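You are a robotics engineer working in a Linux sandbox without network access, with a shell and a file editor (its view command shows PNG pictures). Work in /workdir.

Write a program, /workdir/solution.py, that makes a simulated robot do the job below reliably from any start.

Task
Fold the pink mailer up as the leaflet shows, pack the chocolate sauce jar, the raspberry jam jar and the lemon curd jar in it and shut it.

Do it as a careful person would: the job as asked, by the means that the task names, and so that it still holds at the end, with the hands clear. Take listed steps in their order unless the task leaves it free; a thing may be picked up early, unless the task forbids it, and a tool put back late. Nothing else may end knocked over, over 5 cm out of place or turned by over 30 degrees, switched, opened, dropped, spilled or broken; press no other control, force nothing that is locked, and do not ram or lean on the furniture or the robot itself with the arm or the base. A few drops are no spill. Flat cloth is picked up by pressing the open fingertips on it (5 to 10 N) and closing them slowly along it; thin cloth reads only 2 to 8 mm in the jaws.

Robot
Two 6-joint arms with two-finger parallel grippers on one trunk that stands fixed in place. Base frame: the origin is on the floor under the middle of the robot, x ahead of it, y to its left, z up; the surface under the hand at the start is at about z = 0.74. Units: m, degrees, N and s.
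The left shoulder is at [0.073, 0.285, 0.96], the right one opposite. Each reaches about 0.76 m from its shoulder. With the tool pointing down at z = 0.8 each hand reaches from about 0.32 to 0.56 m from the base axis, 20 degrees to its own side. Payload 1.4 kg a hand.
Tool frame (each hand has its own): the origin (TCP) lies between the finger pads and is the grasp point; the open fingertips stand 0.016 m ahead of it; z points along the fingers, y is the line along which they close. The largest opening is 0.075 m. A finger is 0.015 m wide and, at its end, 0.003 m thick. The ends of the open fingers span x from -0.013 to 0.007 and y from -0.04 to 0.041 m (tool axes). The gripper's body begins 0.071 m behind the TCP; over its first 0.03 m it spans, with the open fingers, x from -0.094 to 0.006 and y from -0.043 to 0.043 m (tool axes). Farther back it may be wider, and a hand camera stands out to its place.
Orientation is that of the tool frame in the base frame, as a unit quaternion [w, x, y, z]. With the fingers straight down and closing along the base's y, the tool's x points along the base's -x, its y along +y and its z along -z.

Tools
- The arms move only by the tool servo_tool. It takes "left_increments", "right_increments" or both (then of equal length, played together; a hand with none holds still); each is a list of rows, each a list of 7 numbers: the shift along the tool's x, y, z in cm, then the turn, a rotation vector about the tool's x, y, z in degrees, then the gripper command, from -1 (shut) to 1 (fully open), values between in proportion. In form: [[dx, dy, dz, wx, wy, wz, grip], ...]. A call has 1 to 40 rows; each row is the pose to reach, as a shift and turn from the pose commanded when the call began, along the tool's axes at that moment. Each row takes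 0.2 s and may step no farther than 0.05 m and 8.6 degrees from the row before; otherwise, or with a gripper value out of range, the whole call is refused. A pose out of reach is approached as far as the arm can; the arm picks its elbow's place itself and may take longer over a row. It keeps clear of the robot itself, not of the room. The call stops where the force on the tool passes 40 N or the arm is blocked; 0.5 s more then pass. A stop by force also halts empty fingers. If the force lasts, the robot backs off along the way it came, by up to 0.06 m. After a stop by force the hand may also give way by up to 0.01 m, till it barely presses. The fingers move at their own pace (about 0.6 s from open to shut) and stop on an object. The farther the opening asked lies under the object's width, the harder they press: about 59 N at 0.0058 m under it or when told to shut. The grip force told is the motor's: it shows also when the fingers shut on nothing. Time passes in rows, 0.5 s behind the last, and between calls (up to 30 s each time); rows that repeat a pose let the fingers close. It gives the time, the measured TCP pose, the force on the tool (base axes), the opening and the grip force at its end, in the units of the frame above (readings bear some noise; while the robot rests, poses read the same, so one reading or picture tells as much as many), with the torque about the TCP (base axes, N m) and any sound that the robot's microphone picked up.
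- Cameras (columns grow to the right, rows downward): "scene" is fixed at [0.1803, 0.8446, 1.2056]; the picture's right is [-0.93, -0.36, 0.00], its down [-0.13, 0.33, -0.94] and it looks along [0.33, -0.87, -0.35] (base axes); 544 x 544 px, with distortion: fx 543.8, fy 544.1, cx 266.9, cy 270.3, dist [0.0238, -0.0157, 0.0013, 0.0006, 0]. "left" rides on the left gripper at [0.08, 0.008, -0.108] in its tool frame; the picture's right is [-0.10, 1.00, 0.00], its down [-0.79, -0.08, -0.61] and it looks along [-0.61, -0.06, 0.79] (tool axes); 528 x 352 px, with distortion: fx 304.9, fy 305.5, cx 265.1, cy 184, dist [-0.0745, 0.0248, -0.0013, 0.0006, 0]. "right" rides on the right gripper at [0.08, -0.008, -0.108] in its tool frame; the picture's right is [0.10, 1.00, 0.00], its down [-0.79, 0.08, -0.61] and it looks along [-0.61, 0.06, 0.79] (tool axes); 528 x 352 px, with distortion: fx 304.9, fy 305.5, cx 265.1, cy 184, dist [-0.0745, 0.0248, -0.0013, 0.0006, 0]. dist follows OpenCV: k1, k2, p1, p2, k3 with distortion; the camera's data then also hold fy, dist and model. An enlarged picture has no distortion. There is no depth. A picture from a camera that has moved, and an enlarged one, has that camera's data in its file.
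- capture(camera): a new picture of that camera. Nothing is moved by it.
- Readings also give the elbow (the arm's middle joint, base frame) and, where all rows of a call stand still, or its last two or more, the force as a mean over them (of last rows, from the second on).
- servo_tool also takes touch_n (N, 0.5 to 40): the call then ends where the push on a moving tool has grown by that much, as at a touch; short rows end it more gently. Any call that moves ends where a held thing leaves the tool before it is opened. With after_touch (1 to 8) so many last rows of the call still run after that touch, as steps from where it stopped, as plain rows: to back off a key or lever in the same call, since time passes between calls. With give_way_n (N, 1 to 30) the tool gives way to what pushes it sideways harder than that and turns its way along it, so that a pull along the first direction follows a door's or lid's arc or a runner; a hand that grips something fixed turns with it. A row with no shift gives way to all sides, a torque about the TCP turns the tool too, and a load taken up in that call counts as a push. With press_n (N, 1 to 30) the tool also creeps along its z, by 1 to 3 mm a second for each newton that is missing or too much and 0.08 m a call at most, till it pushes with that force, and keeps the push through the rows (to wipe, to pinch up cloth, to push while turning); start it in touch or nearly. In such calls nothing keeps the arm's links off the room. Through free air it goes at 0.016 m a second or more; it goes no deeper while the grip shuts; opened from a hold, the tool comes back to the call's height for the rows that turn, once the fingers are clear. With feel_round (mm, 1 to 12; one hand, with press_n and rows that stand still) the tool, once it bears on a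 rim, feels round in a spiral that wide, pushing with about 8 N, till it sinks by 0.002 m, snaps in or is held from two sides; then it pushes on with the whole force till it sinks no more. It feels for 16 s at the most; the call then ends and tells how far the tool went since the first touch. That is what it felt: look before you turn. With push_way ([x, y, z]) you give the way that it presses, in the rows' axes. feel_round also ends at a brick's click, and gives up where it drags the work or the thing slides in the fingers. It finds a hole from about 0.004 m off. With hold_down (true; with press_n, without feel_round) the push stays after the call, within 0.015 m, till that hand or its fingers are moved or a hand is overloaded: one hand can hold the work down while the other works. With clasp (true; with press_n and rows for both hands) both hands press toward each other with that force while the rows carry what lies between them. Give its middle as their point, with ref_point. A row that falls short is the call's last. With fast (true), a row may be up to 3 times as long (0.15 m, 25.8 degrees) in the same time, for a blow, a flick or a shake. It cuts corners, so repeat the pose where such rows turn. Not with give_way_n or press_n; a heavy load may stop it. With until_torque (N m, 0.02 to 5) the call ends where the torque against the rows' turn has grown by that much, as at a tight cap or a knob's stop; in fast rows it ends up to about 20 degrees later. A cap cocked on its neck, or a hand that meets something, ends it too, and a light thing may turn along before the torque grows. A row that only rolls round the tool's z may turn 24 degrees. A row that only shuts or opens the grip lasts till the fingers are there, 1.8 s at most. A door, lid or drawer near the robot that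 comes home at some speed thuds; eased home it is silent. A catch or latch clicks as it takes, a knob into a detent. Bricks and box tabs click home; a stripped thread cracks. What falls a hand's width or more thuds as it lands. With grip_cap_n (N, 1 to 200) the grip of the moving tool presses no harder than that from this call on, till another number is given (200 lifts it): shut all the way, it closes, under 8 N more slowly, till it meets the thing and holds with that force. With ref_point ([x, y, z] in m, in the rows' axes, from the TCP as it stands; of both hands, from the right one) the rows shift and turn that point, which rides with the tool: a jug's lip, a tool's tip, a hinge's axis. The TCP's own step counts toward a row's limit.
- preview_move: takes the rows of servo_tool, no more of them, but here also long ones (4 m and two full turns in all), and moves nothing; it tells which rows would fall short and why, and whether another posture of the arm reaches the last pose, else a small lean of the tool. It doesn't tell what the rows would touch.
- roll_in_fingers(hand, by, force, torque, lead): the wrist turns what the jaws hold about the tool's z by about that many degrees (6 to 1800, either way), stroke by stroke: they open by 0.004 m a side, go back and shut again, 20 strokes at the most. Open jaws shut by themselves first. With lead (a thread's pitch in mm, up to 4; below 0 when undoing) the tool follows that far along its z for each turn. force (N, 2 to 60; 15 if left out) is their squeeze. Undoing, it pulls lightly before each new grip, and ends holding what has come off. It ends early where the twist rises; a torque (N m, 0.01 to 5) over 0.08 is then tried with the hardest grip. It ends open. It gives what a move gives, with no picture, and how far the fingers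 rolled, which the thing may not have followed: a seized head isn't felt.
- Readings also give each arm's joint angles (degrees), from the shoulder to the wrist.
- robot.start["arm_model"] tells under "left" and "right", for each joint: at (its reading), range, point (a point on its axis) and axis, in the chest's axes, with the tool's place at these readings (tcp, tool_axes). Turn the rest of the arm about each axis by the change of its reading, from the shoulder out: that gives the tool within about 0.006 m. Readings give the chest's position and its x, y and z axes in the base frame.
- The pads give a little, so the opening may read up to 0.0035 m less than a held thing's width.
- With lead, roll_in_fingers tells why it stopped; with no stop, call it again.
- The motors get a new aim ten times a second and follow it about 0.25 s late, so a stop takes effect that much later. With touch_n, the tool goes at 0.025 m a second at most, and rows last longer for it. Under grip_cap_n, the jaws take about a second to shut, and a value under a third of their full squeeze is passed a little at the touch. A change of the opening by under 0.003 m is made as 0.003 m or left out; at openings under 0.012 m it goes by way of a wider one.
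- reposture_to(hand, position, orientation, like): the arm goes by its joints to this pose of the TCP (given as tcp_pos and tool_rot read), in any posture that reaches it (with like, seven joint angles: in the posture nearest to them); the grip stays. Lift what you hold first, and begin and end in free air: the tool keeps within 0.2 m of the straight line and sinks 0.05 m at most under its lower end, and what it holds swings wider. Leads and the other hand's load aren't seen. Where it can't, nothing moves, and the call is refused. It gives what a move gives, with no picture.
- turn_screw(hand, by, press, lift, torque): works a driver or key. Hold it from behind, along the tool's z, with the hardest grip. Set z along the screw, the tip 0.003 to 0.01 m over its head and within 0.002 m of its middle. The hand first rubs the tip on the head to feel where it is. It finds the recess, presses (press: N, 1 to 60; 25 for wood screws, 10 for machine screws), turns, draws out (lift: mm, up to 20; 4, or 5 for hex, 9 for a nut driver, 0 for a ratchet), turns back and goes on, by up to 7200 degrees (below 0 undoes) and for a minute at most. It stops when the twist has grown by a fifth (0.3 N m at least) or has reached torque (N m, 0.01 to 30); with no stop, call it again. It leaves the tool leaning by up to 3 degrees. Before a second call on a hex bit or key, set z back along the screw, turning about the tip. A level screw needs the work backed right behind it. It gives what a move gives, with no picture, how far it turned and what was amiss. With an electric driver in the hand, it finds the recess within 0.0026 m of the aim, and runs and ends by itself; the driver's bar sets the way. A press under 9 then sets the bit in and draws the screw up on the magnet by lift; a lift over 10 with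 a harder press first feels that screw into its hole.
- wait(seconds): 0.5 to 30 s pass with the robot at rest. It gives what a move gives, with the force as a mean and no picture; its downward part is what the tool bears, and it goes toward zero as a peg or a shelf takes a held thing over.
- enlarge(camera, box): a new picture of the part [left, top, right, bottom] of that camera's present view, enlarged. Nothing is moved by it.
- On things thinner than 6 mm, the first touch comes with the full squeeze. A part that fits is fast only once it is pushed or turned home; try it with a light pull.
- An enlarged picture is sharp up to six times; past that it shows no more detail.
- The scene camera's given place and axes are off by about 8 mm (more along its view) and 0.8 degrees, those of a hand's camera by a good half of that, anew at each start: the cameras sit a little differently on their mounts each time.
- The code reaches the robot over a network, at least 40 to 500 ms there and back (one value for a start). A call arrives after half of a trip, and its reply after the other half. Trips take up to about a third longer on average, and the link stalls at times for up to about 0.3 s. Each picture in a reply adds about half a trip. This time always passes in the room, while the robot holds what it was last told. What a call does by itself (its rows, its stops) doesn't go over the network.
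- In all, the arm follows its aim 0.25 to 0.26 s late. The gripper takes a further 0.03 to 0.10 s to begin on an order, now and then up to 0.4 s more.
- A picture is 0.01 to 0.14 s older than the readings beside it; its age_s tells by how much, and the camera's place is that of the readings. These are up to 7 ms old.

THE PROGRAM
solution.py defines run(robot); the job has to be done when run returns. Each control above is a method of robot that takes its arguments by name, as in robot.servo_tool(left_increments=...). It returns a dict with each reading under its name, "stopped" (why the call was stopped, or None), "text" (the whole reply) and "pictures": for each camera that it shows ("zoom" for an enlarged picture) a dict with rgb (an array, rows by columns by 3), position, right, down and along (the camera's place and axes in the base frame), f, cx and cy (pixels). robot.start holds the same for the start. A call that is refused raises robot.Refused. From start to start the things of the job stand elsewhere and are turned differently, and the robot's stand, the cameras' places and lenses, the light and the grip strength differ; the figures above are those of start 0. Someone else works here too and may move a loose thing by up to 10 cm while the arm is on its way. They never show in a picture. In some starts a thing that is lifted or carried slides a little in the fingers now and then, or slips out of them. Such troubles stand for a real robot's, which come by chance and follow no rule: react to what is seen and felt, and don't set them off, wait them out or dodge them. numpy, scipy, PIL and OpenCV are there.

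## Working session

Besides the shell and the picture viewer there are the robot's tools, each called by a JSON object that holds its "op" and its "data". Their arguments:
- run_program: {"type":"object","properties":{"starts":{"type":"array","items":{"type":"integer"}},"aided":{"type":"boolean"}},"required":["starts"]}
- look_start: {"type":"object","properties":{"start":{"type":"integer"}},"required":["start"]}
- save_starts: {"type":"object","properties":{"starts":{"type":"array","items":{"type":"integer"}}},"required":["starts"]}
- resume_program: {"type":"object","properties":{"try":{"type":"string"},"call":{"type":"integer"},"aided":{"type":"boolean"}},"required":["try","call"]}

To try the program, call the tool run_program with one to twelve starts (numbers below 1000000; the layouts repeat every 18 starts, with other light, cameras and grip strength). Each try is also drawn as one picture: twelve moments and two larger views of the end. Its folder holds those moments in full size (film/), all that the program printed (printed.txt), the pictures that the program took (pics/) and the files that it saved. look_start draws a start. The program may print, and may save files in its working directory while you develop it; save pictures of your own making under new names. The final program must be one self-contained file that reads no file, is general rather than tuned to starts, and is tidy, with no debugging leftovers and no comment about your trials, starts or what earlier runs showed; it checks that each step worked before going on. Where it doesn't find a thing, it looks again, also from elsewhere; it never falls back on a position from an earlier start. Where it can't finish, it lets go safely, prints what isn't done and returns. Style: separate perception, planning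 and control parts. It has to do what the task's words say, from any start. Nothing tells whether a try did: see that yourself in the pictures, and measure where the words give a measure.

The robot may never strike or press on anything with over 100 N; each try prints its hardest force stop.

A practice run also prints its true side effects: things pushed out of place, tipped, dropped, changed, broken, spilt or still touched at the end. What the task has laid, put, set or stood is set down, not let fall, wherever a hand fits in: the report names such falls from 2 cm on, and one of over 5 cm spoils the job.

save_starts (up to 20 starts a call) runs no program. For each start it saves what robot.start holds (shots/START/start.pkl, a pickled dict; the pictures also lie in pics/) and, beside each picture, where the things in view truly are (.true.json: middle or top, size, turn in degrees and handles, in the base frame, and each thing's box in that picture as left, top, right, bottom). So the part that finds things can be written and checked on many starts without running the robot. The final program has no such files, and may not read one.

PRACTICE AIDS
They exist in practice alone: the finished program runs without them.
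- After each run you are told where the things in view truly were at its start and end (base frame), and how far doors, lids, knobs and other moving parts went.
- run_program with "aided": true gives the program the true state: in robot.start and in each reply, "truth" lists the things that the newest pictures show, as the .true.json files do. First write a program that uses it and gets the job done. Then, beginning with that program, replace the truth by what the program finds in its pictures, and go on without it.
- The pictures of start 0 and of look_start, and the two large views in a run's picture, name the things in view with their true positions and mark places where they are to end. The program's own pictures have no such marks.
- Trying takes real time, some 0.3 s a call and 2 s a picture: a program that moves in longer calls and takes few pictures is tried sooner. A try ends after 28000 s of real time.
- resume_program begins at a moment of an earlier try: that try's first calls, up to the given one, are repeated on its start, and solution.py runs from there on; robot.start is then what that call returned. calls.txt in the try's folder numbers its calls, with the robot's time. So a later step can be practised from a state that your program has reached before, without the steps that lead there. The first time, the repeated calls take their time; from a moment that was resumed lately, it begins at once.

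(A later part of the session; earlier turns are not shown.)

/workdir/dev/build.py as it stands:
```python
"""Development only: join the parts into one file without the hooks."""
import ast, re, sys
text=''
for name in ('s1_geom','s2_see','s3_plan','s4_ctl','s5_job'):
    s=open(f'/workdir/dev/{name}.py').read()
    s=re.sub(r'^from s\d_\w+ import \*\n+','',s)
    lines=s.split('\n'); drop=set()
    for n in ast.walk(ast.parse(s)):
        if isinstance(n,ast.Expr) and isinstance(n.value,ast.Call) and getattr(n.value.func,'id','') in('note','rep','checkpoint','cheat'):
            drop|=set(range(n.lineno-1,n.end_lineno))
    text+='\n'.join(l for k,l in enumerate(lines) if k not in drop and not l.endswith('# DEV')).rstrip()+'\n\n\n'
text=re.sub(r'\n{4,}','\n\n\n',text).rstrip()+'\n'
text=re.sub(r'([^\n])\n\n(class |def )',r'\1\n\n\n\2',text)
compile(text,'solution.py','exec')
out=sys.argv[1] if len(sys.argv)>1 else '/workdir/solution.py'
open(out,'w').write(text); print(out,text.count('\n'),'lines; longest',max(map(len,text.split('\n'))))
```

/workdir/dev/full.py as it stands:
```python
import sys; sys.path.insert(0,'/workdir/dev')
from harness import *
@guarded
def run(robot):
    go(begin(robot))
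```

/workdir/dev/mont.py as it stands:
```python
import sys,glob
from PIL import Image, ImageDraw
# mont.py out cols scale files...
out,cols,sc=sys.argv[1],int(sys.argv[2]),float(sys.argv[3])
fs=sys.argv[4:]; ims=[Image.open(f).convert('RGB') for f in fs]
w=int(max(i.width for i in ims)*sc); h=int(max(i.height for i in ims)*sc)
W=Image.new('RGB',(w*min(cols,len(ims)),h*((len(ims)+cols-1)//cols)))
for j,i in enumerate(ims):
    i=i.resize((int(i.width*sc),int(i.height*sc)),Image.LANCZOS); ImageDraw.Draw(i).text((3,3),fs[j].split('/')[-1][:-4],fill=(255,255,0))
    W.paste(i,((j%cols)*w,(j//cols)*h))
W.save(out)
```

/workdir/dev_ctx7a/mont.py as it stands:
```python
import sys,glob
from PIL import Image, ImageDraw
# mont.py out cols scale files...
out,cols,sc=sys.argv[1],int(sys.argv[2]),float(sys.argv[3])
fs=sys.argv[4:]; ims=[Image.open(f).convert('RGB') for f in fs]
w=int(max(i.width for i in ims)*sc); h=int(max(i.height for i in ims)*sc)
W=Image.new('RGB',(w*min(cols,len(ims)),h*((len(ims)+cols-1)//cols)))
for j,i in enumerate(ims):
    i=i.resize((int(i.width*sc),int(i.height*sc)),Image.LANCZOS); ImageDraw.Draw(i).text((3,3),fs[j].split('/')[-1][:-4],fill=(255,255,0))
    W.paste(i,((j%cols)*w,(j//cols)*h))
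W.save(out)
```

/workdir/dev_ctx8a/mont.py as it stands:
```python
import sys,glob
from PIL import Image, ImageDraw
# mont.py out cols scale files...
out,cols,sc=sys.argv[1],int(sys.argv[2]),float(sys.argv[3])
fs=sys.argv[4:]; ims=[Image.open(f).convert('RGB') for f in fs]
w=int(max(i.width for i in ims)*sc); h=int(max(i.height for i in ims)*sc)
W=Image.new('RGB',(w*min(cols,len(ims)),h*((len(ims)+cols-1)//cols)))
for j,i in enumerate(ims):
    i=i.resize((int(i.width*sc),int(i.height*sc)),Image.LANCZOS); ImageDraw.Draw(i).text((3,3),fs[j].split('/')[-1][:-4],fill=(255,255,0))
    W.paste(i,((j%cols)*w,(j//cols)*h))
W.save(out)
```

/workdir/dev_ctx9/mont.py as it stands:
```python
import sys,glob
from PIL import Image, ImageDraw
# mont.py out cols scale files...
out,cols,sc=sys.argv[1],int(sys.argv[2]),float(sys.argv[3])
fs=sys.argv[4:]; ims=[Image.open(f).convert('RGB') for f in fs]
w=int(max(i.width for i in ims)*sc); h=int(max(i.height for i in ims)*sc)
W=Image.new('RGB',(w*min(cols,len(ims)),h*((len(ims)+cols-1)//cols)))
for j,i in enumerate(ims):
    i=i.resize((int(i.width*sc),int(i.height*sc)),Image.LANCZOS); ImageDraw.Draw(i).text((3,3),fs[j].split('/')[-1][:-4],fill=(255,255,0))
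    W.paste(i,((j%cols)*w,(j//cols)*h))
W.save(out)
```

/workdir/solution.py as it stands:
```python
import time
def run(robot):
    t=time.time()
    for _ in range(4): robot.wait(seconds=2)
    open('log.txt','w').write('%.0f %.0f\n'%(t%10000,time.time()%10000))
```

{"op": "run_program", "data": {"starts": [1], "aided": true}}

```text
start 1: the program ran to its end; ended at 10 s after 4 calls; force stops 0; side effects: none; picture: runs/073_start1/film.png
truly, at the start (base frame, m): pink mailer middle [0.327, 0.07, 0.741], turned -62.0 degrees; chocolate sauce jar middle [0.517, -0.195, 0.759], turned -117.0 degrees; pink mailer inside top [0.331, 0.072, 0.743], turned -62.0 degrees; raspberry jam jar middle [0.444, 0.39, 0.759], turned -170.0 degrees; lemon curd jar middle [0.612, -0.186, 0.759], turned 57.0 degrees; pink mailer left outer wall middle [0.264, 0.189, 0.741], turned to -0.0 degrees (shut 90.0, open 0.0); pink mailer left wall top middle [0.248, 0.22, 0.741], turned to 0.0 degrees (shut 90.0, open 0.0); pink mailer left back ear middle [0.345, 0.221, 0.741], turned to 0.0 degrees (shut 90.0, open 0.0); pink mailer left inner wall middle [0.232, 0.25, 0.741], turned to 0.0 degrees (shut 90.0, open 0.0); pink mailer left front ear middle [0.192, 0.14, 0.741], turned to -0.0 degrees (shut 90.0, open 0.0); pink mailer back wall middle [0.405, 0.111, 0.741], turned to -0.0 degrees (shut 90.0, open 0.0); pink mailer front wall middle [0.25, 0.029, 0.741], turned to 0.0 degrees (shut 90.0, open 0.0); pink mailer left lid wing middle [0.428, 0.254, 0.741], turned to 0.0 degrees (shut 90.0, open 0.0); pink mailer lid middle [0.481, 0.152, 0.741], turned to -0.0 degrees (shut 90.0, open 0.0); pink mailer right outer wall middle [0.39, -0.049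, 0.741], turned to -0.0 degrees (shut 90.0, open 0.0); pink mailer right back ear middle [0.462, 0.0, 0.741], turned to 0.0 degrees (shut 90.0, open 0.0)
truly, at the end (base frame, m): pink mailer middle [0.327, 0.07, 0.741], turned -62.0 degrees; chocolate sauce jar middle [0.517, -0.195, 0.759], turned -117.0 degrees; pink mailer inside top [0.331, 0.072, 0.743], turned -62.0 degrees; raspberry jam jar middle [0.444, 0.39, 0.759], turned -170.0 degrees; lemon curd jar middle [0.612, -0.186, 0.759], turned 57.0 degrees; pink mailer left outer wall middle [0.264, 0.189, 0.741], turned to -0.0 degrees (shut 90.0, open 0.0); pink mailer left wall top middle [0.248, 0.22, 0.741], turned to 0.0 degrees (shut 90.0, open 0.0); pink mailer left back ear middle [0.345, 0.221, 0.741], turned to 0.0 degrees (shut 90.0, open 0.0); pink mailer left inner wall middle [0.232, 0.25, 0.741], turned to 0.0 degrees (shut 90.0, open 0.0); pink mailer left front ear middle [0.192, 0.14, 0.741], turned to -0.0 degrees (shut 90.0, open 0.0); pink mailer back wall middle [0.405, 0.111, 0.741], turned to -0.0 degrees (shut 90.0, open 0.0); pink mailer front wall middle [0.25, 0.029, 0.741], turned to 0.0 degrees (shut 90.0, open 0.0); pink mailer left lid wing middle [0.428, 0.254, 0.741], turned to 0.0 degrees (shut 90.0, open 0.0); pink mailer lid middle [0.481, 0.152, 0.741], turned to -0.0 degrees (shut 90.0, open 0.0); pink mailer right outer wall middle [0.39, -0.049, 0.741], turned to -0.0 degrees (shut 90.0, open 0.0); pink mailer right back ear middle [0.462, 0.0, 0.741], turned to 0.0 degrees (shut 90.0, open 0.0)
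truly, parts that move: pink mailer left outer wall turns from 90 (shut) to 0 (open) degrees: -0 at the start, -0 to -0 on the way, -0 at the end; pink mailer left wall top turns from 90 (shut) to 0 (open) degrees: 0 at the start, 0 to 0 on the way, 0 at the end; pink mailer left back ear turns from 90 (shut) to 0 (open) degrees: 0 at the start, 0 to 0 on the way, 0 at the end; pink mailer left inner wall turns from 90 (shut) to 0 (open) degrees: 0 at the start, 0 to 0 on the way, 0 at the end; pink mailer left front ear turns from 90 (shut) to 0 (open) degrees: -0 at the start, -0 to -0 on the way, -0 at the end; pink mailer back wall turns from 90 (shut) to 0 (open) degrees: -0 at the start, -0 to -0 on the way, -0 at the end; pink mailer front wall turns from 90 (shut) to 0 (open) degrees: 0 at the start, 0 to 0 on the way, 0 at the end; pink mailer left lid wing turns from 90 (shut) to 0 (open) degrees: 0 at the start, 0 to 0 on the way, 0 at the end
```

```bash
cd /workdir; tail runs/07[23]*/log.txt
```

```text
==> runs/072_start0/log.txt <==
2967 2974

==> runs/073_start1/log.txt <==
2998 3005
```

```bash
cd /workdir && cp dev/full.py solution.py
```

```text
(no output)
```

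{"op": "run_program", "data": {"starts": [208,211,201,217], "aided": true}}

```text
start 208: the program ran to its end; ended at 130 s after 89 calls; force stops 0; side effects: none; picture: runs/074_start208/film.png
truly, at the start (base frame, m): pink mailer middle [0.257, -0.124, 0.741], turned -98.0 degrees; chocolate sauce jar middle [0.477, -0.53, 0.759], turned -128.0 degrees; pink mailer inside top [0.261, -0.124, 0.743], turned -98.0 degrees; raspberry jam jar middle [0.398, 0.117, 0.759], turned 70.0 degrees; lemon curd jar middle [0.627, -0.243, 0.759], turned 54.0 degrees; pink mailer left outer wall middle [0.277, 0.01, 0.741], turned to -0.0 degrees (shut 90.0, open 0.0); pink mailer left wall top middle [0.282, 0.044, 0.741], turned to 0.0 degrees (shut 90.0, open 0.0); pink mailer left back ear middle [0.361, -0.013, 0.741], turned to 0.0 degrees (shut 90.0, open 0.0); pink mailer left front ear middle [0.189, 0.012, 0.741], turned to -0.0 degrees (shut 90.0, open 0.0); pink mailer left inner wall middle [0.287, 0.078, 0.741], turned to 0.0 degrees (shut 90.0, open 0.0); pink mailer back wall middle [0.344, -0.137, 0.741], turned to -0.0 degrees (shut 90.0, open 0.0); pink mailer front wall middle [0.17, -0.111, 0.741], turned to 0.0 degrees (shut 90.0, open 0.0); pink mailer left lid wing middle [0.447, -0.036, 0.741], turned to 0.0 degrees (shut 90.0, open 0.0); pink mailer right back ear middle [0.324, -0.26, 0.741], turned to 0.0 degrees (shut 90.0, open 0.0); pink mailer right outer wall middle [0.237, -0.257, 0.741], turned to -0.0 degrees (shut 90.0, open 0.0); pink mailer right wall top middle [0.232, -0.292, 0.741], turned to 0.0 degrees (shut 90.0, open 0.0)
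truly, at the end (base frame, m): pink mailer middle [0.257, -0.124, 0.741], turned -98.0 degrees; chocolate sauce jar middle [0.477, -0.53, 0.759], turned -128.0 degrees; pink mailer inside top [0.261, -0.124, 0.743], turned -98.0 degrees; raspberry jam jar middle [0.279, 0.326, 0.759], turned -5.0 degrees; lemon curd jar middle [0.627, -0.243, 0.759], turned 54.0 degrees; pink mailer back wall middle [0.344, -0.137, 0.741], turned to -0.0 degrees (shut 90.0, open 0.0); pink mailer left inner wall middle [0.287, 0.078, 0.741], turned to 0.0 degrees (shut 90.0, open 0.0); pink mailer left wall top middle [0.282, 0.044, 0.741], turned to 0.0 degrees (shut 90.0, open 0.0); pink mailer lid middle [0.429, -0.15, 0.741], turned to -0.0 degrees (shut 90.0, open 0.0); pink mailer right back ear middle [0.324, -0.26, 0.741], turned to 0.0 degrees (shut 90.0, open 0.0); pink mailer left outer wall middle [0.277, 0.01, 0.741], turned to -0.0 degrees (shut 90.0, open 0.0); pink mailer left back ear middle [0.361, -0.013, 0.741], turned to 0.0 degrees (shut 90.0, open 0.0); pink mailer right outer wall middle [0.237, -0.257, 0.741], turned to -0.0 degrees (shut 90.0, open 0.0); pink mailer front wall middle [0.17, -0.111, 0.741], turned to 0.0 degrees (shut 90.0, open 0.0); pink mailer right lid wing middle [0.413, -0.264, 0.741], turned to 0.0 degrees (shut 90.0, open 0.0); pink mailer left lid wing middle [0.447, -0.036, 0.741], turned to 0.0 degrees (shut 90.0, open 0.0)
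truly, parts that move: pink mailer left outer wall turns from 90 (shut) to 0 (open) degrees: -0 at the start, -0 to -0 on the way, -0 at the end; pink mailer left wall top turns from 90 (shut) to 0 (open) degrees: 0 at the start, 0 to 0 on the way, 0 at the end; pink mailer left back ear turns from 90 (shut) to 0 (open) degrees: 0 at the start, 0 to 0 on the way, 0 at the end; pink mailer left front ear turns from 90 (shut) to 0 (open) degrees: -0 at the start, -0 to -0 on the way, -0 at the end; pink mailer left inner wall turns from 90 (shut) to 0 (open) degrees: 0 at the start, 0 to 0 on the way, 0 at the end; pink mailer back wall turns from 90 (shut) to 0 (open) degrees: -0 at the start, -0 to -0 on the way, -0 at the end; pink mailer front wall turns from 90 (shut) to 0 (open) degrees: 0 at the start, 0 to 0 on the way, 0 at the end; pink mailer left lid wing turns from 90 (shut) to 0 (open) degrees: 0 at the start, 0 to 0 on the way, 0 at the end

start 211: the program ran to its end; ended at 1573 s after 928 calls; force stops 0; side effects: none; picture: runs/074_start211/film.png
truly, at the start (base frame, m): pink mailer middle [0.464, -0.063, 0.741], turned -101.0 degrees; chocolate sauce jar middle [0.37, -0.36, 0.759], turned 166.0 degrees; pink mailer inside top [0.468, -0.064, 0.743], turned -101.0 degrees; raspberry jam jar middle [0.45, 0.22, 0.759], turned 158.0 degrees; lemon curd jar middle [0.547, -0.295, 0.759], turned 166.0 degrees; pink mailer right front ear middle [0.356, -0.17, 0.741], turned to -0.0 degrees (shut 90.0, open 0.0); pink mailer right wall top middle [0.433, -0.23, 0.741], turned to 0.0 degrees (shut 90.0, open 0.0); pink mailer right inner wall middle [0.426, -0.263, 0.741], turned to 0.0 degrees (shut 90.0, open 0.0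); pink mailer right outer wall middle [0.439, -0.196, 0.741], turned to -0.0 degrees (shut 90.0, open 0.0); pink mailer left front ear middle [0.401, 0.076, 0.741], turned to -0.0 degrees (shut 90.0, open 0.0); pink mailer front wall middle [0.377, -0.047, 0.741], turned to 0.0 degrees (shut 90.0, open 0.0); pink mailer right back ear middle [0.526, -0.201, 0.741], turned to 0.0 degrees (shut 90.0, open 0.0); pink mailer left outer wall middle [0.488, 0.07, 0.741], turned to -0.0 degrees (shut 90.0, open 0.0); pink mailer left wall top middle [0.495, 0.104, 0.741], turned to 0.0 degrees (shut 90.0, open 0.0); pink mailer back wall middle [0.55, -0.079, 0.741], turned to -0.0 degrees (shut 90.0, open 0.0); pink mailer left inner wall middle [0.501, 0.138, 0.741], turned to 0.0 degrees (shut 90.0, open 0.0)
truly, at the end (base frame, m): pink mailer middle [0.373, 0.05, 0.741], turned -92.0 degrees; chocolate sauce jar middle [0.377, -0.014, 0.762], turned -20.0 degrees; raspberry jam jar middle [0.379, 0.104, 0.762], turned 97.0 degrees; lemon curd jar middle [0.359, 0.043, 0.762], turned 8.0 degrees; pink mailer left lid wing middle [0.38, 0.14, 0.835], turned to 94.4 degrees (shut 90.0, open 0.0); pink mailer right lid wing middle [0.373, -0.039, 0.835], turned to 99.2 degrees (shut 90.0, open 0.0); pink mailer right wall top middle [0.368, -0.05, 0.805], turned to 87.3 degrees (shut 90.0, open 0.0); pink mailer left wall top middle [0.377, 0.15, 0.805], turned to 89.7 degrees (shut 90.0, open 0.0); pink mailer right outer wall middle [0.368, -0.054, 0.773], turned to 89.6 degrees (shut 90.0, open 0.0); pink mailer left outer wall middle [0.377, 0.153, 0.773], turned to 89.6 degrees (shut 90.0, open 0.0); pink mailer right inner wall middle [0.369, -0.046, 0.774],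 turned to 92.1 degrees (shut 90.0, open 0.0); pink mailer left inner wall middle [0.377, 0.146, 0.774], turned to 89.7 degrees (shut 90.0, open 0.0); pink mailer left front ear middle [0.345, 0.151, 0.772], turned to 89.5 degrees (shut 90.0, open 0.0); pink mailer right front ear middle [0.337, -0.049, 0.772], turned to 89.5 degrees (shut 90.0, open 0.0); pink mailer tuck flap middle [0.335, 0.051, 0.885], turned to 67.3 degrees (shut 90.0, open 0.0); pink mailer lid middle [0.395, 0.049, 0.848], turned to 35.8 degrees (shut 90.0, open 0.0)
truly, parts that move: pink mailer right front ear turns from 90 (shut) to 0 (open) degrees: -0 at the start, -9.5 to 172 on the way, 89.5 at the end; pink mailer right wall top turns from 90 (shut) to 0 (open) degrees: 0 at the start, -0.9 to 94.4 on the way, 87.3 at the end; pink mailer right inner wall turns from 90 (shut) to 0 (open) degrees: 0 at the start, -0.8 to 108.2 on the way, 92.1 at the end; pink mailer right outer wall turns from 90 (shut) to 0 (open) degrees: -0 at the start, -0.1 to 90.5 on the way, 89.6 at the end; pink mailer left front ear turns from 90 (shut) to 0 (open) degrees: -0 at the start, -9.5 to 172 on the way, 89.5 at the end; pink mailer front wall turns from 90 (shut) to 0 (open) degrees: 0 at the start, 0 to 142.4 on the way, 89.3 at the end; pink mailer right back ear turns from 90 (shut) to 0 (open) degrees: 0 at the start, -17.6 to 172 on the way, 89.5 at the end; pink mailer left outer wall turns from 90 (shut) to 0 (open) degrees: -0 at the start, -1.3 to 90.5 on the way, 89.6 at the end
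making room: the lemon curd jar has been moved
shutting the lid: a pose was out of reach

start 201: the program ran to its end; ended at 1640 s after 839 calls; force stops 0; side effects: none; picture: runs/074_start201/film.png
truly, at the start (base frame, m): pink mailer middle [0.305, -0.043, 0.741], turned -101.0 degrees; chocolate sauce jar middle [0.438, -0.284, 0.759], turned 9.0 degrees; pink mailer inside top [0.309, -0.043, 0.743], turned -101.0 degrees; raspberry jam jar middle [0.566, 0.319, 0.759], turned 98.0 degrees; lemon curd jar middle [0.668, -0.158, 0.759], turned -145.0 degrees; pink mailer right back ear middle [0.367, -0.181, 0.741], turned to 0.0 degrees (shut 90.0, open 0.0); pink mailer right outer wall middle [0.28, -0.175, 0.741], turned to -0.0 degrees (shut 90.0, open 0.0); pink mailer right wall top middle [0.273, -0.209, 0.741], turned to 0.0 degrees (shut 90.0, open 0.0); pink mailer right inner wall middle [0.267, -0.243, 0.741], turned to 0.0 degrees (shut 90.0, open 0.0); pink mailer right lid wing middle [0.455, -0.188, 0.741], turned to 0.0 degrees (shut 90.0, open 0.0); pink mailer back wall middle [0.391, -0.059, 0.741], turned to -0.0 degrees (shut 90.0, open 0.0); pink mailer left front ear middle [0.243, 0.096, 0.741], turned to -0.0 degrees (shut 90.0, open 0.0); pink mailer right front ear middle [0.196, -0.149, 0.741], turned to -0.0 degrees (shut 90.0, open 0.0); pink mailer left outer wall middle [0.33, 0.09, 0.741], turned to -0.0 degrees (shut 90.0, open 0.0); pink mailer lid middle [0.476, -0.075, 0.741], turned to -0.0 degrees (shut 90.0, open 0.0); pink mailer left wall top middle [0.336, 0.124, 0.741], turned to 0.0 degrees (shut 90.0, open 0.0)
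truly, at the end (base frame, m): pink mailer left wall top middle [0.372, 0.154, 0.805], turned to 89.5 degrees (shut 90.0, open 0.0); pink mailer left outer wall middle [0.372, 0.157, 0.773], turned to 89.6 degrees (shut 90.0, open 0.0); pink mailer left lid wing middle [0.373, 0.142, 0.779], turned to 97.8 degrees (shut 90.0, open 0.0); pink mailer left inner wall middle [0.372, 0.15, 0.774], turned to 89.8 degrees (shut 90.0, open 0.0); pink mailer right wall top middle [0.376, -0.047, 0.805], turned to 84.5 degrees (shut 90.0, open 0.0); pink mailer lid middle [0.374, 0.054, 0.802], turned to 91.2 degrees (shut 90.0, open 0.0); pink mailer right outer wall middle [0.376, -0.05, 0.773], turned to 89.6 degrees (shut 90.0, open 0.0); pink mailer right inner wall middle [0.376, -0.043, 0.774], turned to 94.9 degrees (shut 90.0, open 0.0); pink mailer front wall middle [0.317, 0.052, 0.773], turned to 89.2 degrees (shut 90.0, open 0.0); pink mailer tuck flap middle [0.32, 0.053, 0.772], turned to 88.4 degrees (shut 90.0, open 0.0); pink mailer right lid wing middle [0.377, -0.034, 0.779], turned to 100.6 degrees (shut 90.0, open 0.0); pink mailer back wall middle [0.43, 0.055, 0.773], turned to 91.2 degrees (shut 90.0, open 0.0); mailer leaflet middle [0.741, 0.341, 0.873], turned -87.0 degrees
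truly, parts that move: pink mailer right back ear turns from 90 (shut) to 0 (open) degrees: 0 at the start, -19.3 to 172 on the way, 89.5 at the end; pink mailer right outer wall turns from 90 (shut) to 0 (open) degrees: -0 at the start, -0 to 90.9 on the way, 89.6 at the end; pink mailer right wall top turns from 90 (shut) to 0 (open) degrees: 0 at the start, -0.9 to 88.3 on the way, 84.5 at the end; pink mailer right inner wall turns from 90 (shut) to 0 (open) degrees: 0 at the start, -0.8 to 97.9 on the way, 94.9 at the end; pink mailer right lid wing turns from 90 (shut) to 0 (open) degrees: 0 at the start, 0 to 172 on the way, 100.6 at the end; pink mailer back wall turns from 90 (shut) to 0 (open) degrees: -0 at the start, -0.2 to 145.4 on the way, 91.2 at the end; pink mailer left front ear turns from 90 (shut) to 0 (open) degrees: -0 at the start, -8.7 to 171.9 on the way, 89.5 at the end; pink mailer right front ear turns from 90 (shut) to 0 (open) degrees: -0 at the start, -8.7 to 170.7 on the way, 89.5 at the end

start 217: the program ran to its end; ended at 1439 s after 925 calls; force stops 0; side effects: none; picture: runs/074_start217/film.png
truly, at the start (base frame, m): pink mailer middle [0.327, 0.07, 0.741], turned -62.0 degrees; chocolate sauce jar middle [0.517, -0.195, 0.759], turned -117.0 degrees; pink mailer inside top [0.331, 0.072, 0.743], turned -62.0 degrees; raspberry jam jar middle [0.444, 0.39, 0.759], turned -170.0 degrees; lemon curd jar middle [0.612, -0.186, 0.759], turned 57.0 degrees; pink mailer left back ear middle [0.345, 0.221, 0.741], turned to 0.0 degrees (shut 90.0, open 0.0); pink mailer back wall middle [0.405, 0.111, 0.741], turned to -0.0 degrees (shut 90.0, open 0.0); pink mailer left outer wall middle [0.264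, 0.189, 0.741], turned to -0.0 degrees (shut 90.0, open 0.0); pink mailer left lid wing middle [0.428, 0.254, 0.741], turned to 0.0 degrees (shut 90.0, open 0.0); pink mailer left wall top middle [0.248, 0.22, 0.741], turned to 0.0 degrees (shut 90.0, open 0.0); pink mailer lid middle [0.481, 0.152, 0.741], turned to -0.0 degrees (shut 90.0, open 0.0); pink mailer left inner wall middle [0.232, 0.25, 0.741], turned to 0.0 degrees (shut 90.0, open 0.0); pink mailer left front ear middle [0.192, 0.14, 0.741], turned to -0.0 degrees (shut 90.0, open 0.0); pink mailer front wall middle [0.25, 0.029, 0.741], turned to 0.0 degrees (shut 90.0, open 0.0); pink mailer tuck flap middle [0.554, 0.191, 0.741], turned to -0.0 degrees (shut 90.0, open 0.0); pink mailer right back ear middle [0.462, 0.0, 0.741], turned to 0.0 degrees (shut 90.0, open 0.0)
truly, at the end (base frame, m): pink mailer left wall top middle [0.366, 0.137, 0.804], turned to 90.5 degrees (shut 90.0, open 0.0); pink mailer left outer wall middle [0.366, 0.14, 0.773], turned to 89.6 degrees (shut 90.0, open 0.0); pink mailer left lid wing middle [0.367, 0.125, 0.779], turned to 98.5 degrees (shut 90.0, open 0.0); pink mailer left inner wall middle [0.366, 0.133, 0.773], turned to 88.9 degrees (shut 90.0, open 0.0); pink mailer right wall top middle [0.361, -0.063, 0.805], turned to 88.5 degrees (shut 90.0, open 0.0); pink mailer lid middle [0.364, 0.037, 0.802], turned to 91.2 degrees (shut 90.0, open 0.0); pink mailer right outer wall middle [0.361, -0.067, 0.773], turned to 89.6 degrees (shut 90.0, open 0.0); pink mailer right inner wall middle [0.361, -0.059, 0.774], turned to 90.8 degrees (shut 90.0, open 0.0); pink mailer right lid wing middle [0.363, -0.052, 0.779], turned to 98.3 degrees (shut 90.0,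 open 0.0); pink mailer front wall middle [0.307, 0.038, 0.773], turned to 89.2 degrees (shut 90.0, open 0.0); pink mailer tuck flap middle [0.31, 0.038, 0.772], turned to 88.4 degrees (shut 90.0, open 0.0); pink mailer back wall middle [0.419, 0.036, 0.773], turned to 91.2 degrees (shut 90.0, open 0.0); mailer leaflet middle [0.691, 0.425, 0.873], turned -87.0 degrees
truly, parts that move: pink mailer left back ear turns from 90 (shut) to 0 (open) degrees: 0 at the start, -18.5 to 172 on the way, 89.5 at the end; pink mailer back wall turns from 90 (shut) to 0 (open) degrees: -0 at the start, -0.1 to 145.4 on the way, 91.2 at the end; pink mailer left outer wall turns from 90 (shut) to 0 (open) degrees: -0 at the start, -0.2 to 90.5 on the way, 89.6 at the end; pink mailer left lid wing turns from 90 (shut) to 0 (open) degrees: 0 at the start, 0 to 172 on the way, 98.5 at the end; pink mailer left wall top turns from 90 (shut) to 0 (open) degrees: 0 at the start, -0.5 to 98.6 on the way, 90.5 at the end; pink mailer lid turns from 90 (shut) to 0 (open) degrees: -0 at the start, -43.7 to 91.2 on the way, 91.2 at the end; pink mailer left inner wall turns from 90 (shut) to 0 (open) degrees: 0 at the start, -0.3 to 96.1 on the way, 88.9 at the end; pink mailer left front ear turns from 90 (shut) to 0 (open) degrees: -0 at the start, -9 to 171.9 on the way, 89.5 at the end
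```

```bash
cd /workdir; for d in runs/074*; do echo $d; grep -E "==|TROUBLE|STOP|FAILED|OOR|release" $d/log.txt | cut -c1-200; done
```

```text
runs/074_start201
== CK 51 calibrated t=97.8 (291 -48 -102) 
== CK 75 making room t=137.3 (291 -48 -102) 
== CK 98 making room t=175.7 (291 -48 -102) 
== CK 129 moving the mailer t=229.0 (350 -30 -117) 
== CK 161 lifting the front wall t=334.9 (347 -36 -116) front:52
== CK 182 folding the front wall t=375.1 (354 -34 -117) front:77
== CK 243 folding the back wall t=502.2 (320 -18 -110) rbe:-6 back:82 lbe:-6 front:75
== CK 261 moving the mailer t=536.1 (351 43 -90) rbe:-6 back:78 lbe:-6 front:77
== CK 310 folding the right ears t=626.5 (352 43 -90) rbe:95 back:61 rfe:94 lbe:-6 front:69
== CK 359 folding the left ears t=721.0 (352 43 -90) rbe:95 back:66 lfe:94 rfe:94 lbe:94 front:68
== CK 393 raising the left outer wall t=785.0 (347 32 -91) rbe:95 back:68 lfe:94 rfe:94 low:46 lbe:94 front:77
== CK 426 raising the right outer wall t=845.6 (338 44 -90) rbe:95 row:46 back:69 low:45 front:77
== CK 444 moving the mailer t=879.9 (358 46 -90) rbe:95 row:45 back:70 low:45 front:77
== CK 492 locking the right inner wall t=975.2 (362 53 -88) row:90 rwt:85 riw:95 back:88 low:35 front:89
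== CK 542 locking the left inner wall t=1084.2 (365 48 -89) rwt:85 riw:95
#559  > right hand OOR: row 1 (row 1: the arm can't take that pose from this posture; short by 0.0 m and 7.0 degrees)
== CK 570 opening the lid t=1138.0 (367 50 -89) rwt:85 riw:95 lid:-20
== CK 617 packing the raspberry jam jar t=1224.7 (367 50 -89) rwt:85 riw:95 lid:-20
== CK 653 packing the lemon curd jar t=1293.7 (366 50 -89) rwt:85 riw:95 lid:-20
== CK 682 packing the chocolate sauce jar t=1350.0 (368 49 -88) rwt:85 riw:95 lid:-19
== CK 718 folding the left wing t=1410.7 (381 50 -89) rwt:84 riw:95 lid:-15 lW:98 tuck:6
== CK 738 moving the mailer t=1448.3 (354 49 -90) rwt:84 riw:95 lid:-15 lW:98 tuck:6
== CK 774 folding the right wing t=1508.8 (360 49 -89) rwt:84 riw:95 rW:101 lid:-15 lW:98 tuck:6
== CK 796 folding the tuck t=1551.5 (361 48 -89) rwt:84 riw:95 rW:101 lid:-17 lW:98 tuck:49
== CK 838 shutting the lid t=1632.4 (362 47 -90) rwt:84 riw:95 rW:101 lid:91 lW:98 tuck:88
== CK 839 end t=1639.7 (362 47 -90) rwt:84 riw:95 rW:101 lid:91 lW:98 tuck:88
runs/074_start208
== CK 51 calibrated t=78.2 (251 -118 -97) 
FAILED Unfinished('finding the raspberry jam jar')
runs/074_start211
== CK 51 calibrated t=84.7 (448 -73 -102) 
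== CK 74 making room t=116.5 (448 -73 -102) 
TROUBLE the lemon curd jar has been moved
== CK 87 making room t=132.3 (448 -73 -102) 
== CK 110 making room t=167.7 (448 -73 -102) 
== CK 142 moving the mailer t=215.5 (353 -33 -118) 
== CK 172 lifting the front wall t=318.5 (351 -39 -117) front:52
#178  > right hand OOR: row 3 (row 3: the arm would meet the robot's body; short by 0.01 m and 3.0 degrees)
== CK 193 folding the front wall t=352.7 (358 -35 -117) front:75
== CK 213 folding the front wall t=386.0 (360 -35 -117) front:79
== CK 271 folding the back wall t=494.7 (315 -20 -111) front:76 rbe:-5 back:80 lbe:-5
== CK 289 moving the mailer t=523.8 (350 43 -89) front:79 rbe:-5 back:76 lbe:-5
== CK 340 folding the right ears t=601.8 (350 42 -89) rfe:93 front:72 rbe:94 back:59 lbe:-5
== CK 389 folding the left ears t=683.0 (351 43 -90) rfe:93 lfe:93 front:70 rbe:94 back:66 lbe:92
== CK 423 raising the left outer wall t=737.8 (346 32 -90) rfe:93 lfe:93 front:80 rbe:93 low:45 back:67 lbe:92
== CK 457 raising the right outer wall t=791.1 (339 42 -89) row:45 front:80 low:44 back:68
== CK 477 moving the mailer t=822.1 (358 45 -89) row:45 front:80 low:44 back:68
== CK 529 locking the right inner wall t=917.5 (363 52 -86) rwt:88 riw:91 row:90 front:91 low:34 back:88
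#561 STOP stopped in row 1 (left hand): the held thing left the tool; the commanded pose is now the measured one
#570  > right hand OOR: row 1 (row 1: the arm can't take that pose from this posture; short by 0.0 m and 5.0 degrees)
== CK 582 locking the left inner wall t=1012.3 (369 53 -88) 
== CK 602 moving the mailer t=1045.2 (350 44 -89) 
== CK 630 opening the lid t=1088.3 (343 32 -88) lid:-20
== CK 676 packing the raspberry jam jar t=1160.1 (345 33 -88) lid:-19
== CK 711 packing the lemon curd jar t=1217.7 (342 32 -89) lid:-19
== CK 739 packing the chocolate sauce jar t=1264.8 (346 31 -88) lid:-18
== CK 777 folding the left wing t=1317.8 (362 32 -89) lid:-15 lW:95 tuck:5
== CK 815 folding the right wing t=1373.8 (368 32 -87) rW:99 lid:-15 lW:94 tuck:6
== CK 835 moving the mailer t=1406.4 (351 46 -89) rW:99 lid:-16 lW:94 tuck:6
== CK 857 folding the tuck t=1440.6 (354 44 -89) rW:99 lid:-17 lW:94 tuck:49
#875  > right hand OOR: row 8 (row 8: the arm would meet the other arm; short by 0.006 m and 1.0 degrees)
#885 STOP stopped in row 3 (left hand): the held thing left the tool; the commanded pose is now the measured one
#892  > left hand OOR: row 18 (row 18: the arm would meet the other arm; short by 0.006 m and 1.0 degrees)
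#894  > left hand OOR: row 2 (row 2: the arm would meet the other arm; short by 0.02 m and 0.0 degrees)
#897  > right hand OOR: row 1 (row 1: the arm would meet the other arm; short by 0.027 m and 0.0 degrees)
TROUBLE a pose was out of reach
FAILED Unfinished('finding the mailer')
runs/074_start217
== CK 67 calibrated t=100.0 (321 77 -61) 
== CK 99 making room t=140.6 (321 77 -61) 
== CK 138 making room t=193.9 (321 77 -61) 
== CK 171 moving the mailer t=237.8 (345 23 -91) 
== CK 196 moving the mailer t=271.7 (350 -32 -118) 
#217 STOP stopped in row 2 (right hand): the held thing left the tool; the commanded pose is now the measured one
== CK 232 lifting the front wall t=376.9 (356 -30 -117) front:60
== CK 253 folding the front wall t=408.6 (361 -31 -117) front:77
== CK 313 folding the back wall t=513.4 (320 -20 -111) lbe:-6 back:80 front:75 rbe:-6
== CK 332 moving the mailer t=541.3 (352 45 -90) lbe:-6 back:75 front:77 rbe:-6
== CK 380 folding the right ears t=611.9 (353 45 -90) lbe:-6 back:64 front:68 rbe:92 rfe:93
== CK 429 folding the left ears t=688.7 (353 45 -90) lbe:93 back:59 lfe:92 front:69 rbe:92 rfe:93
== CK 462 raising the left outer wall t=739.1 (348 37 -91) lbe:93 back:62 low:45 lfe:92 front:78 rbe:92 rfe:92
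== CK 495 raising the right outer wall t=788.0 (339 49 -90) back:64 low:44 front:78 row:44
== CK 512 moving the mailer t=813.1 (357 47 -90) back:65 low:44 front:78 row:44
== CK 564 locking the right inner wall t=903.8 (364 53 -88) back:88 low:34 front:86 rwt:89 riw:90 row:90
== CK 612 locking the left inner wall t=978.8 (367 46 -89) 
== CK 641 opening the lid t=1022.9 (362 35 -86) lid:-20
== CK 694 packing the raspberry jam jar t=1097.8 (363 36 -87) lid:-19
== CK 734 packing the lemon curd jar t=1157.4 (361 36 -88) lid:-19
== CK 765 packing the chocolate sauce jar t=1205.5 (362 35 -87) lid:-20
== CK 801 folding the left wing t=1252.2 (375 37 -89) lW:99 lid:-15 tuck:7
== CK 822 moving the mailer t=1282.4 (349 46 -90) lW:99 lid:-15 tuck:7
== CK 859 folding the right wing t=1331.4 (353 46 -89) lW:99 lid:-15 tuck:7 rW:98
== CK 881 folding the tuck t=1366.3 (358 45 -90) lW:99 lid:-15 tuck:47 rW:98
== CK 924 shutting the lid t=1433.4 (359 45 -90) lW:98 lid:91 tuck:88 rW:98
== CK 925 end t=1439.0 (359 45 -90) lW:98 lid:91 tuck:88 rW:98
```

```bash
cd /workdir && cat runs/074_start208/log.txt | cut -c1-220; echo; sed -n '/CK 857/,$p' runs/074_start211/log.txt | cut -c1-220; sed -n '/CK 74 /,/CK 110/p' runs/074_start211/log.txt | cut -c1-220
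```

```text
calibration [2.9 2.2 1.8 2.3 1.9 2.4 3.3 2.6 2.3 2.4 1.7 3.1] [ 251.  -118.4  -97.1]
calibration [2.9 2.1 1.7 2.3 1.9 2.4 3.3 2.6 2.2 2.4 1.7 3.1] [ 251.  -118.3  -97. ]
frame offset [-6.   5.7  1. ]
   jar raspberry jam jar 0.75 [385. 129.]
   jar chocolate sauce jar 0.52 [ 481. -521.]
   jar lemon curd jar 0.70 [ 624. -230.]
== CK 51 calibrated t=78.2 (251 -118 -97) 
   error [0. 0. 0.] 
   jars rasp [385. 129.] choc [ 481. -521.] lemo [ 624. -230.] | true rasp [388. 125.] t0 choc [ 477.7 -520.6] t0 lemo [ 622.9 -231.1] t0
-- making room 6
   jar raspberry jam jar 0.68 [387. 126.]
#56 took raspberry jam jar l [-258  104   25] miss [-2  1 -1] w42.6/26 F [0 0 1] (251 -118 -97) 
#61 lowered l [-447  -45   35] miss [ 1 -1 -1] w42.6/26 F [-1  0  1] (251 -118 -97) 
#62 lowered l [-447  -45   30] miss [ 1 -1 -2] w42.6/26 F [ 0  1 -1] (251 -118 -97) 
#63 lowered l [-446  -46   26] miss [ 0  0 -5] w42.6/26 F [ 0 -1  6] (251 -118 -97) 
   jar raspberry jam jar 0.00 None
   jar chocolate sauce jar 0.51 [ 480. -521.]
   jar lemon curd jar 0.69 [ 623. -231.]
   jar raspberry jam jar 0.00 None
   jar raspberry jam jar 0.00 None
FAILED Unfinished('finding the raspberry jam jar')

== CK 857 folding the tuck t=1440.6 (354 44 -89) rW:99 lid:-17 lW:94 tuck:49
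   error [ 0.   1.  -0.7] lfe+10 lbe+11 rfe+11 rbe+16
-- shutting the lid 3
   glance 0.74 0.92 381 [ 1.   1.1 -0.2]
#867 lowered l [-12 -61 127] miss [ 0  0 -3] w75.0/0 F [0 0 1] (354 44 -89) rW:99 lid:46 lW:94 tuck:67
#875  > right hand OOR: row 8 (row 8: the arm would meet the other arm; short by 0.006 m and 1.0 degrees)
#877 tuck 80 l [-14 -58 113] miss [ 2 -2  1] w61.6/1 F [ 0 -1  3] (353 44 -90) rW:99 lid:48 lW:94 tuck:82
#879 tuck 101 l [-15 -49 102] miss [3 0 2] w50.3/2 F [ 0 -2  4] (354 44 -90) rW:99 lid:50 lW:94 tuck:102
#881 tuck 122 l [-17 -38  95] miss [4 4 4] w38.9/5 F [-1 -3  3] (357 44 -92) rW:99 lid:52 lW:94 tuck:116
#882 lid 56 l [-14 -41  86] miss [ 2 -1 -1] w42.0/0 F [-1 -1  4] (357 44 -92) rW:99 lid:55 lW:94 tuck:115
#883 lid 62 l [-14 -42  77] miss [ 2 -2 -2] w42.1/2 F [-1 -2  4] (357 44 -92) rW:99 lid:60 lW:94 tuck:116
#884 lid 68 l [-12 -39  73] miss [ 0 -5 -9] w42.6/9 F [-3 -5  8] (359 43 -92) rW:99 lid:61 lW:94 tuck:116
#885 STOP stopped in row 3 (left hand): the held thing left the tool; the commanded pose is now the measured one
#886 press 71 l [ -7  -6 106] miss [ -5 -11 -14] w41.7/5 F [-4 -3 10] (361 42 -93) rW:99 lid:60 lW:94 tuck:110
#888 press 75 l [  2   6 100] miss [-15 -24 -14] w48.6/2 F [-3  1 10] (361 42 -93) rW:100 lid:60 lW:94 tuck:105
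#890 press 90 l [ 3  8 94] miss [-15 -28 -27] w61.9/0 F [-7 -1 25] (361 42 -93) rW:100 lid:61 lW:94 tuck:104
#892  > left hand OOR: row 18 (row 18: the arm would meet the other arm; short by 0.006 m and 1.0 degrees)
#894  > left hand OOR: row 2 (row 2: the arm would meet the other arm; short by 0.02 m and 0.0 degrees)
#897  > right hand OOR: row 1 (row 1: the arm would meet the other arm; short by 0.027 m and 0.0 degrees)
TROUBLE a pose was out of reach
   survey 0.71 0.75
   survey 0.87 0.95
   survey 0.71 0.77
FAILED Unfinished('finding the mailer')
== CK 74 making room t=116.5 (448 -73 -102) 
   error [ 0. -0.  0.] 
   jars choc [ 347. -368.] lemo [ 530. -307.] rasp [452. 381.] | true rasp [450.2 380.4] t0 choc [ 348.6 -367.7] t0 lemo [ 526.9 -306.2] t0
-- making room 5
   jar lemon curd jar 0.00 None
TROUBLE the lemon curd jar has been moved
   jar raspberry jam jar 0.65 [451. 382.]
   jar chocolate sauce jar 0.51 [ 348. -367.]
   jar lemon curd jar 0.67 [ 465. -346.]
== CK 87 making room t=132.3 (448 -73 -102) 
   error [ 0. -0.  0.] 
   jars choc [ 348. -367.] lemo [ 465. -346.] rasp [451. 382.] | true rasp [450.2 380.4] t0 choc [ 348.6 -367.7] t0 lemo [ 463.1 -345.9] t0
-- making room 4
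   jar lemon curd jar 0.52 [ 460. -354.]
#92 took lemon curd jar r [-273   70   24] miss [0 1 0] w42.0/29 F [0 1 0] (448 -73 -102) 
#98 lowered r [-280 -130   36] miss [-2 -2 -2] w42.0/29 F [ 0  0 -1] (448 -73 -102) 
#99 lowered r [-280 -131   30] miss [-1 -1 -2] w42.0/29 F [0 0 0] (448 -73 -102) 
#100 lowered r [-280 -132   26] miss [-1 -1 -5] w42.0/29 F [0 0 3] (448 -73 -102) 
   jar raspberry jam jar 0.65 [451. 382.]
   jar chocolate sauce jar 0.53 [ 347. -368.]
   jar lemon curd jar 0.69 [ 264. -314.]
== CK 110 making room t=167.7 (448 -73 -102) 
```

```bash
cd /workdir && python3 dev/mont.py w/a.png 4 0.7 $(ls -v runs/074_start208/pics/*.png | tail -12)
```

```text
(no output)
```

View /workdir/w/a.png

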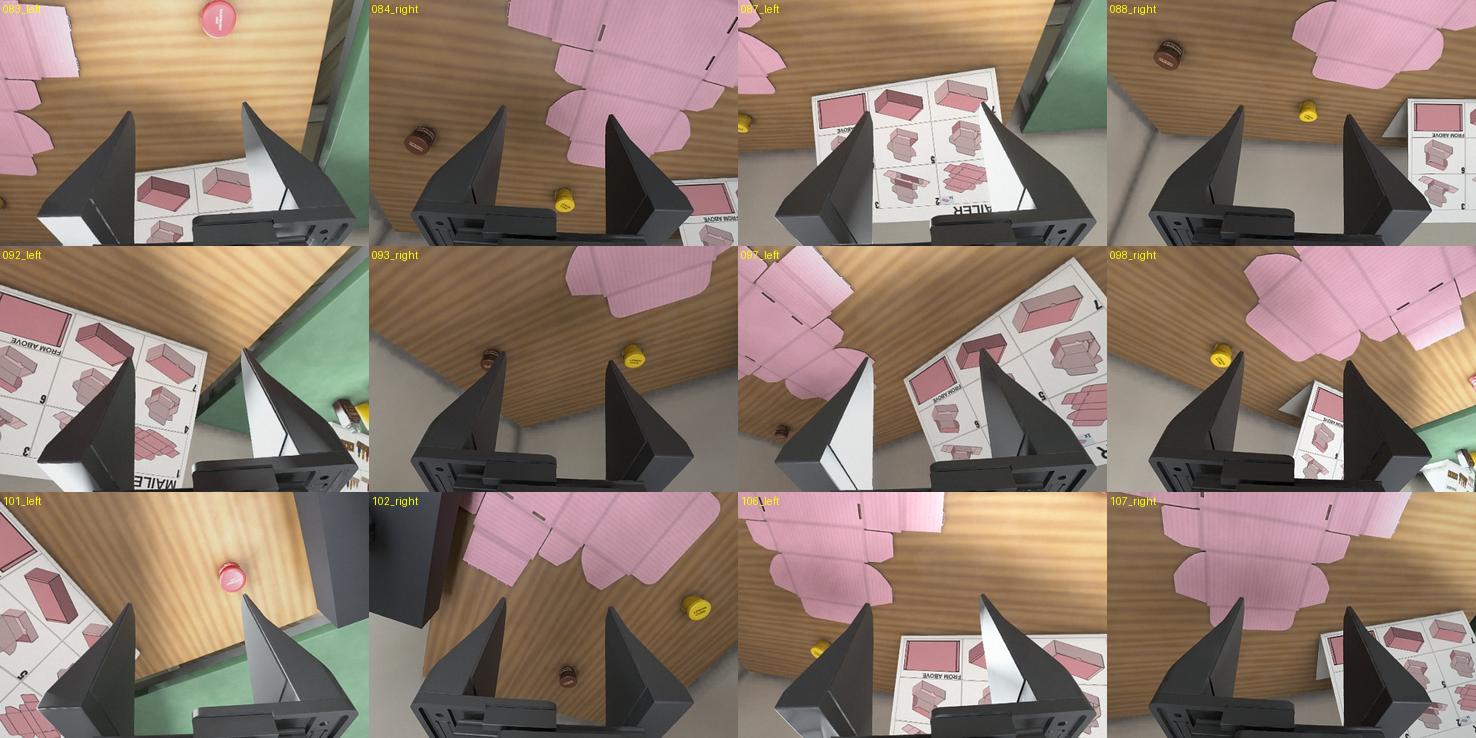

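```bash
cd /workdir && cat dev/evj.py dev/data.py; ls runs/074_start211/film | head -20; python3 dev/mont.py w/a.png 4 0.7 $(ls -v runs/074_start211/pics/*.png | tail -14 | head -8)
```

```text
from data import *
import time
last=[0]
def nt(*a): last[0]=float(a[2])
s2_see.note=nt
R=[]
for run in sys.argv[1:]:
  for ck in cks(run):
    S=shots(run,ck)
    if not any(w in S[-1]['tag'] for w in('room','calib','packing')): continue
    for k,s in enumerate(S):
        if 'calib' in s['tag'] and k<len(S)-4: continue
        v=load_view(s); m,J=truth_of(s)
        for n,p in J.items():
            c=v.pixels(np.array([[*p,TABLE+39]])); vis=sample(cv2.erode(v.clear,np.ones((15,15)),borderValue=0),c)[0]>.9
            f=find_jar([v],n,(450,0),(300,620)); d=norm(v.camera[:2,3]-p)
            e=None if f is None else f-p; u=(p-v.camera[:2,3])/d
            if vis or f is not None: print(run[-2:],ck,k,n[:4],'vis' if vis else 'HID','d%3d h%3d'%(d,v.camera[2,3]-TABLE),'%.2f'%last[0],'MISS' if f is None else 'away %.1f side %.1f'%(e@u,e[1]*u[0]-e[0]*u[1]))
"""Development only: saved shots with their truth."""
import sys; sys.path.insert(0,'/workdir/dev')
from harness import *
import glob
def truth_of(s):
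    spy=Spy.__new__(Spy); spy.truth,spy.ang,spy.frame=s['truth'],s['ang'],s['frame']
    return spy.true_mailer(),spy.true_jars()
def shots(run,ck): return pickle.load(open(f'/workdir/runs/{run}/shots_{ck}.pkl','rb'))
def cks(run): return sorted(int(re.search(r'shots_(\d+)',f)[1]) for f in glob.glob(f'/workdir/runs/{run}/shots_*.pkl'))
def draw(v,m,camera=None,rim=None,scale=1):
    im=cv2.resize(v.rgb,None,fx=scale,fy=scale,interpolation=cv2.INTER_CUBIC).copy()
    rim=rim or Rim(v,inverse(m.pose)@(v.camera if camera is None else camera),m.angles)
    for p,s in zip(rim.pixels,rim.support()): cv2.circle(im,tuple(int(round(c)) for c in (p+.5)*scale-.5),1,(0,200,0) if s>.2 else (0,0,255),-1)
    return im
def sheet(ims,cols,name='a',scale=1):
    ims=[cv2.resize(i,None,fx=scale,fy=scale,interpolation=cv2.INTER_AREA) for i in ims]; ims+=[ims[0]*0]*(-len(ims)%cols)
    cv2.imwrite(f'/workdir/w/{name}.png',np.vstack([np.hstack(ims[i:i+cols]) for i in range(0,len(ims),cols)])[...,::-1])
00_0s.png
01_52s.png
02_90s.png
03_147s.png
04_254s.png
05_373s.png
06_573s.png
07_750s.png
08_926s.png
09_1142s.png
10_1338s.png
11_1573s.png
```

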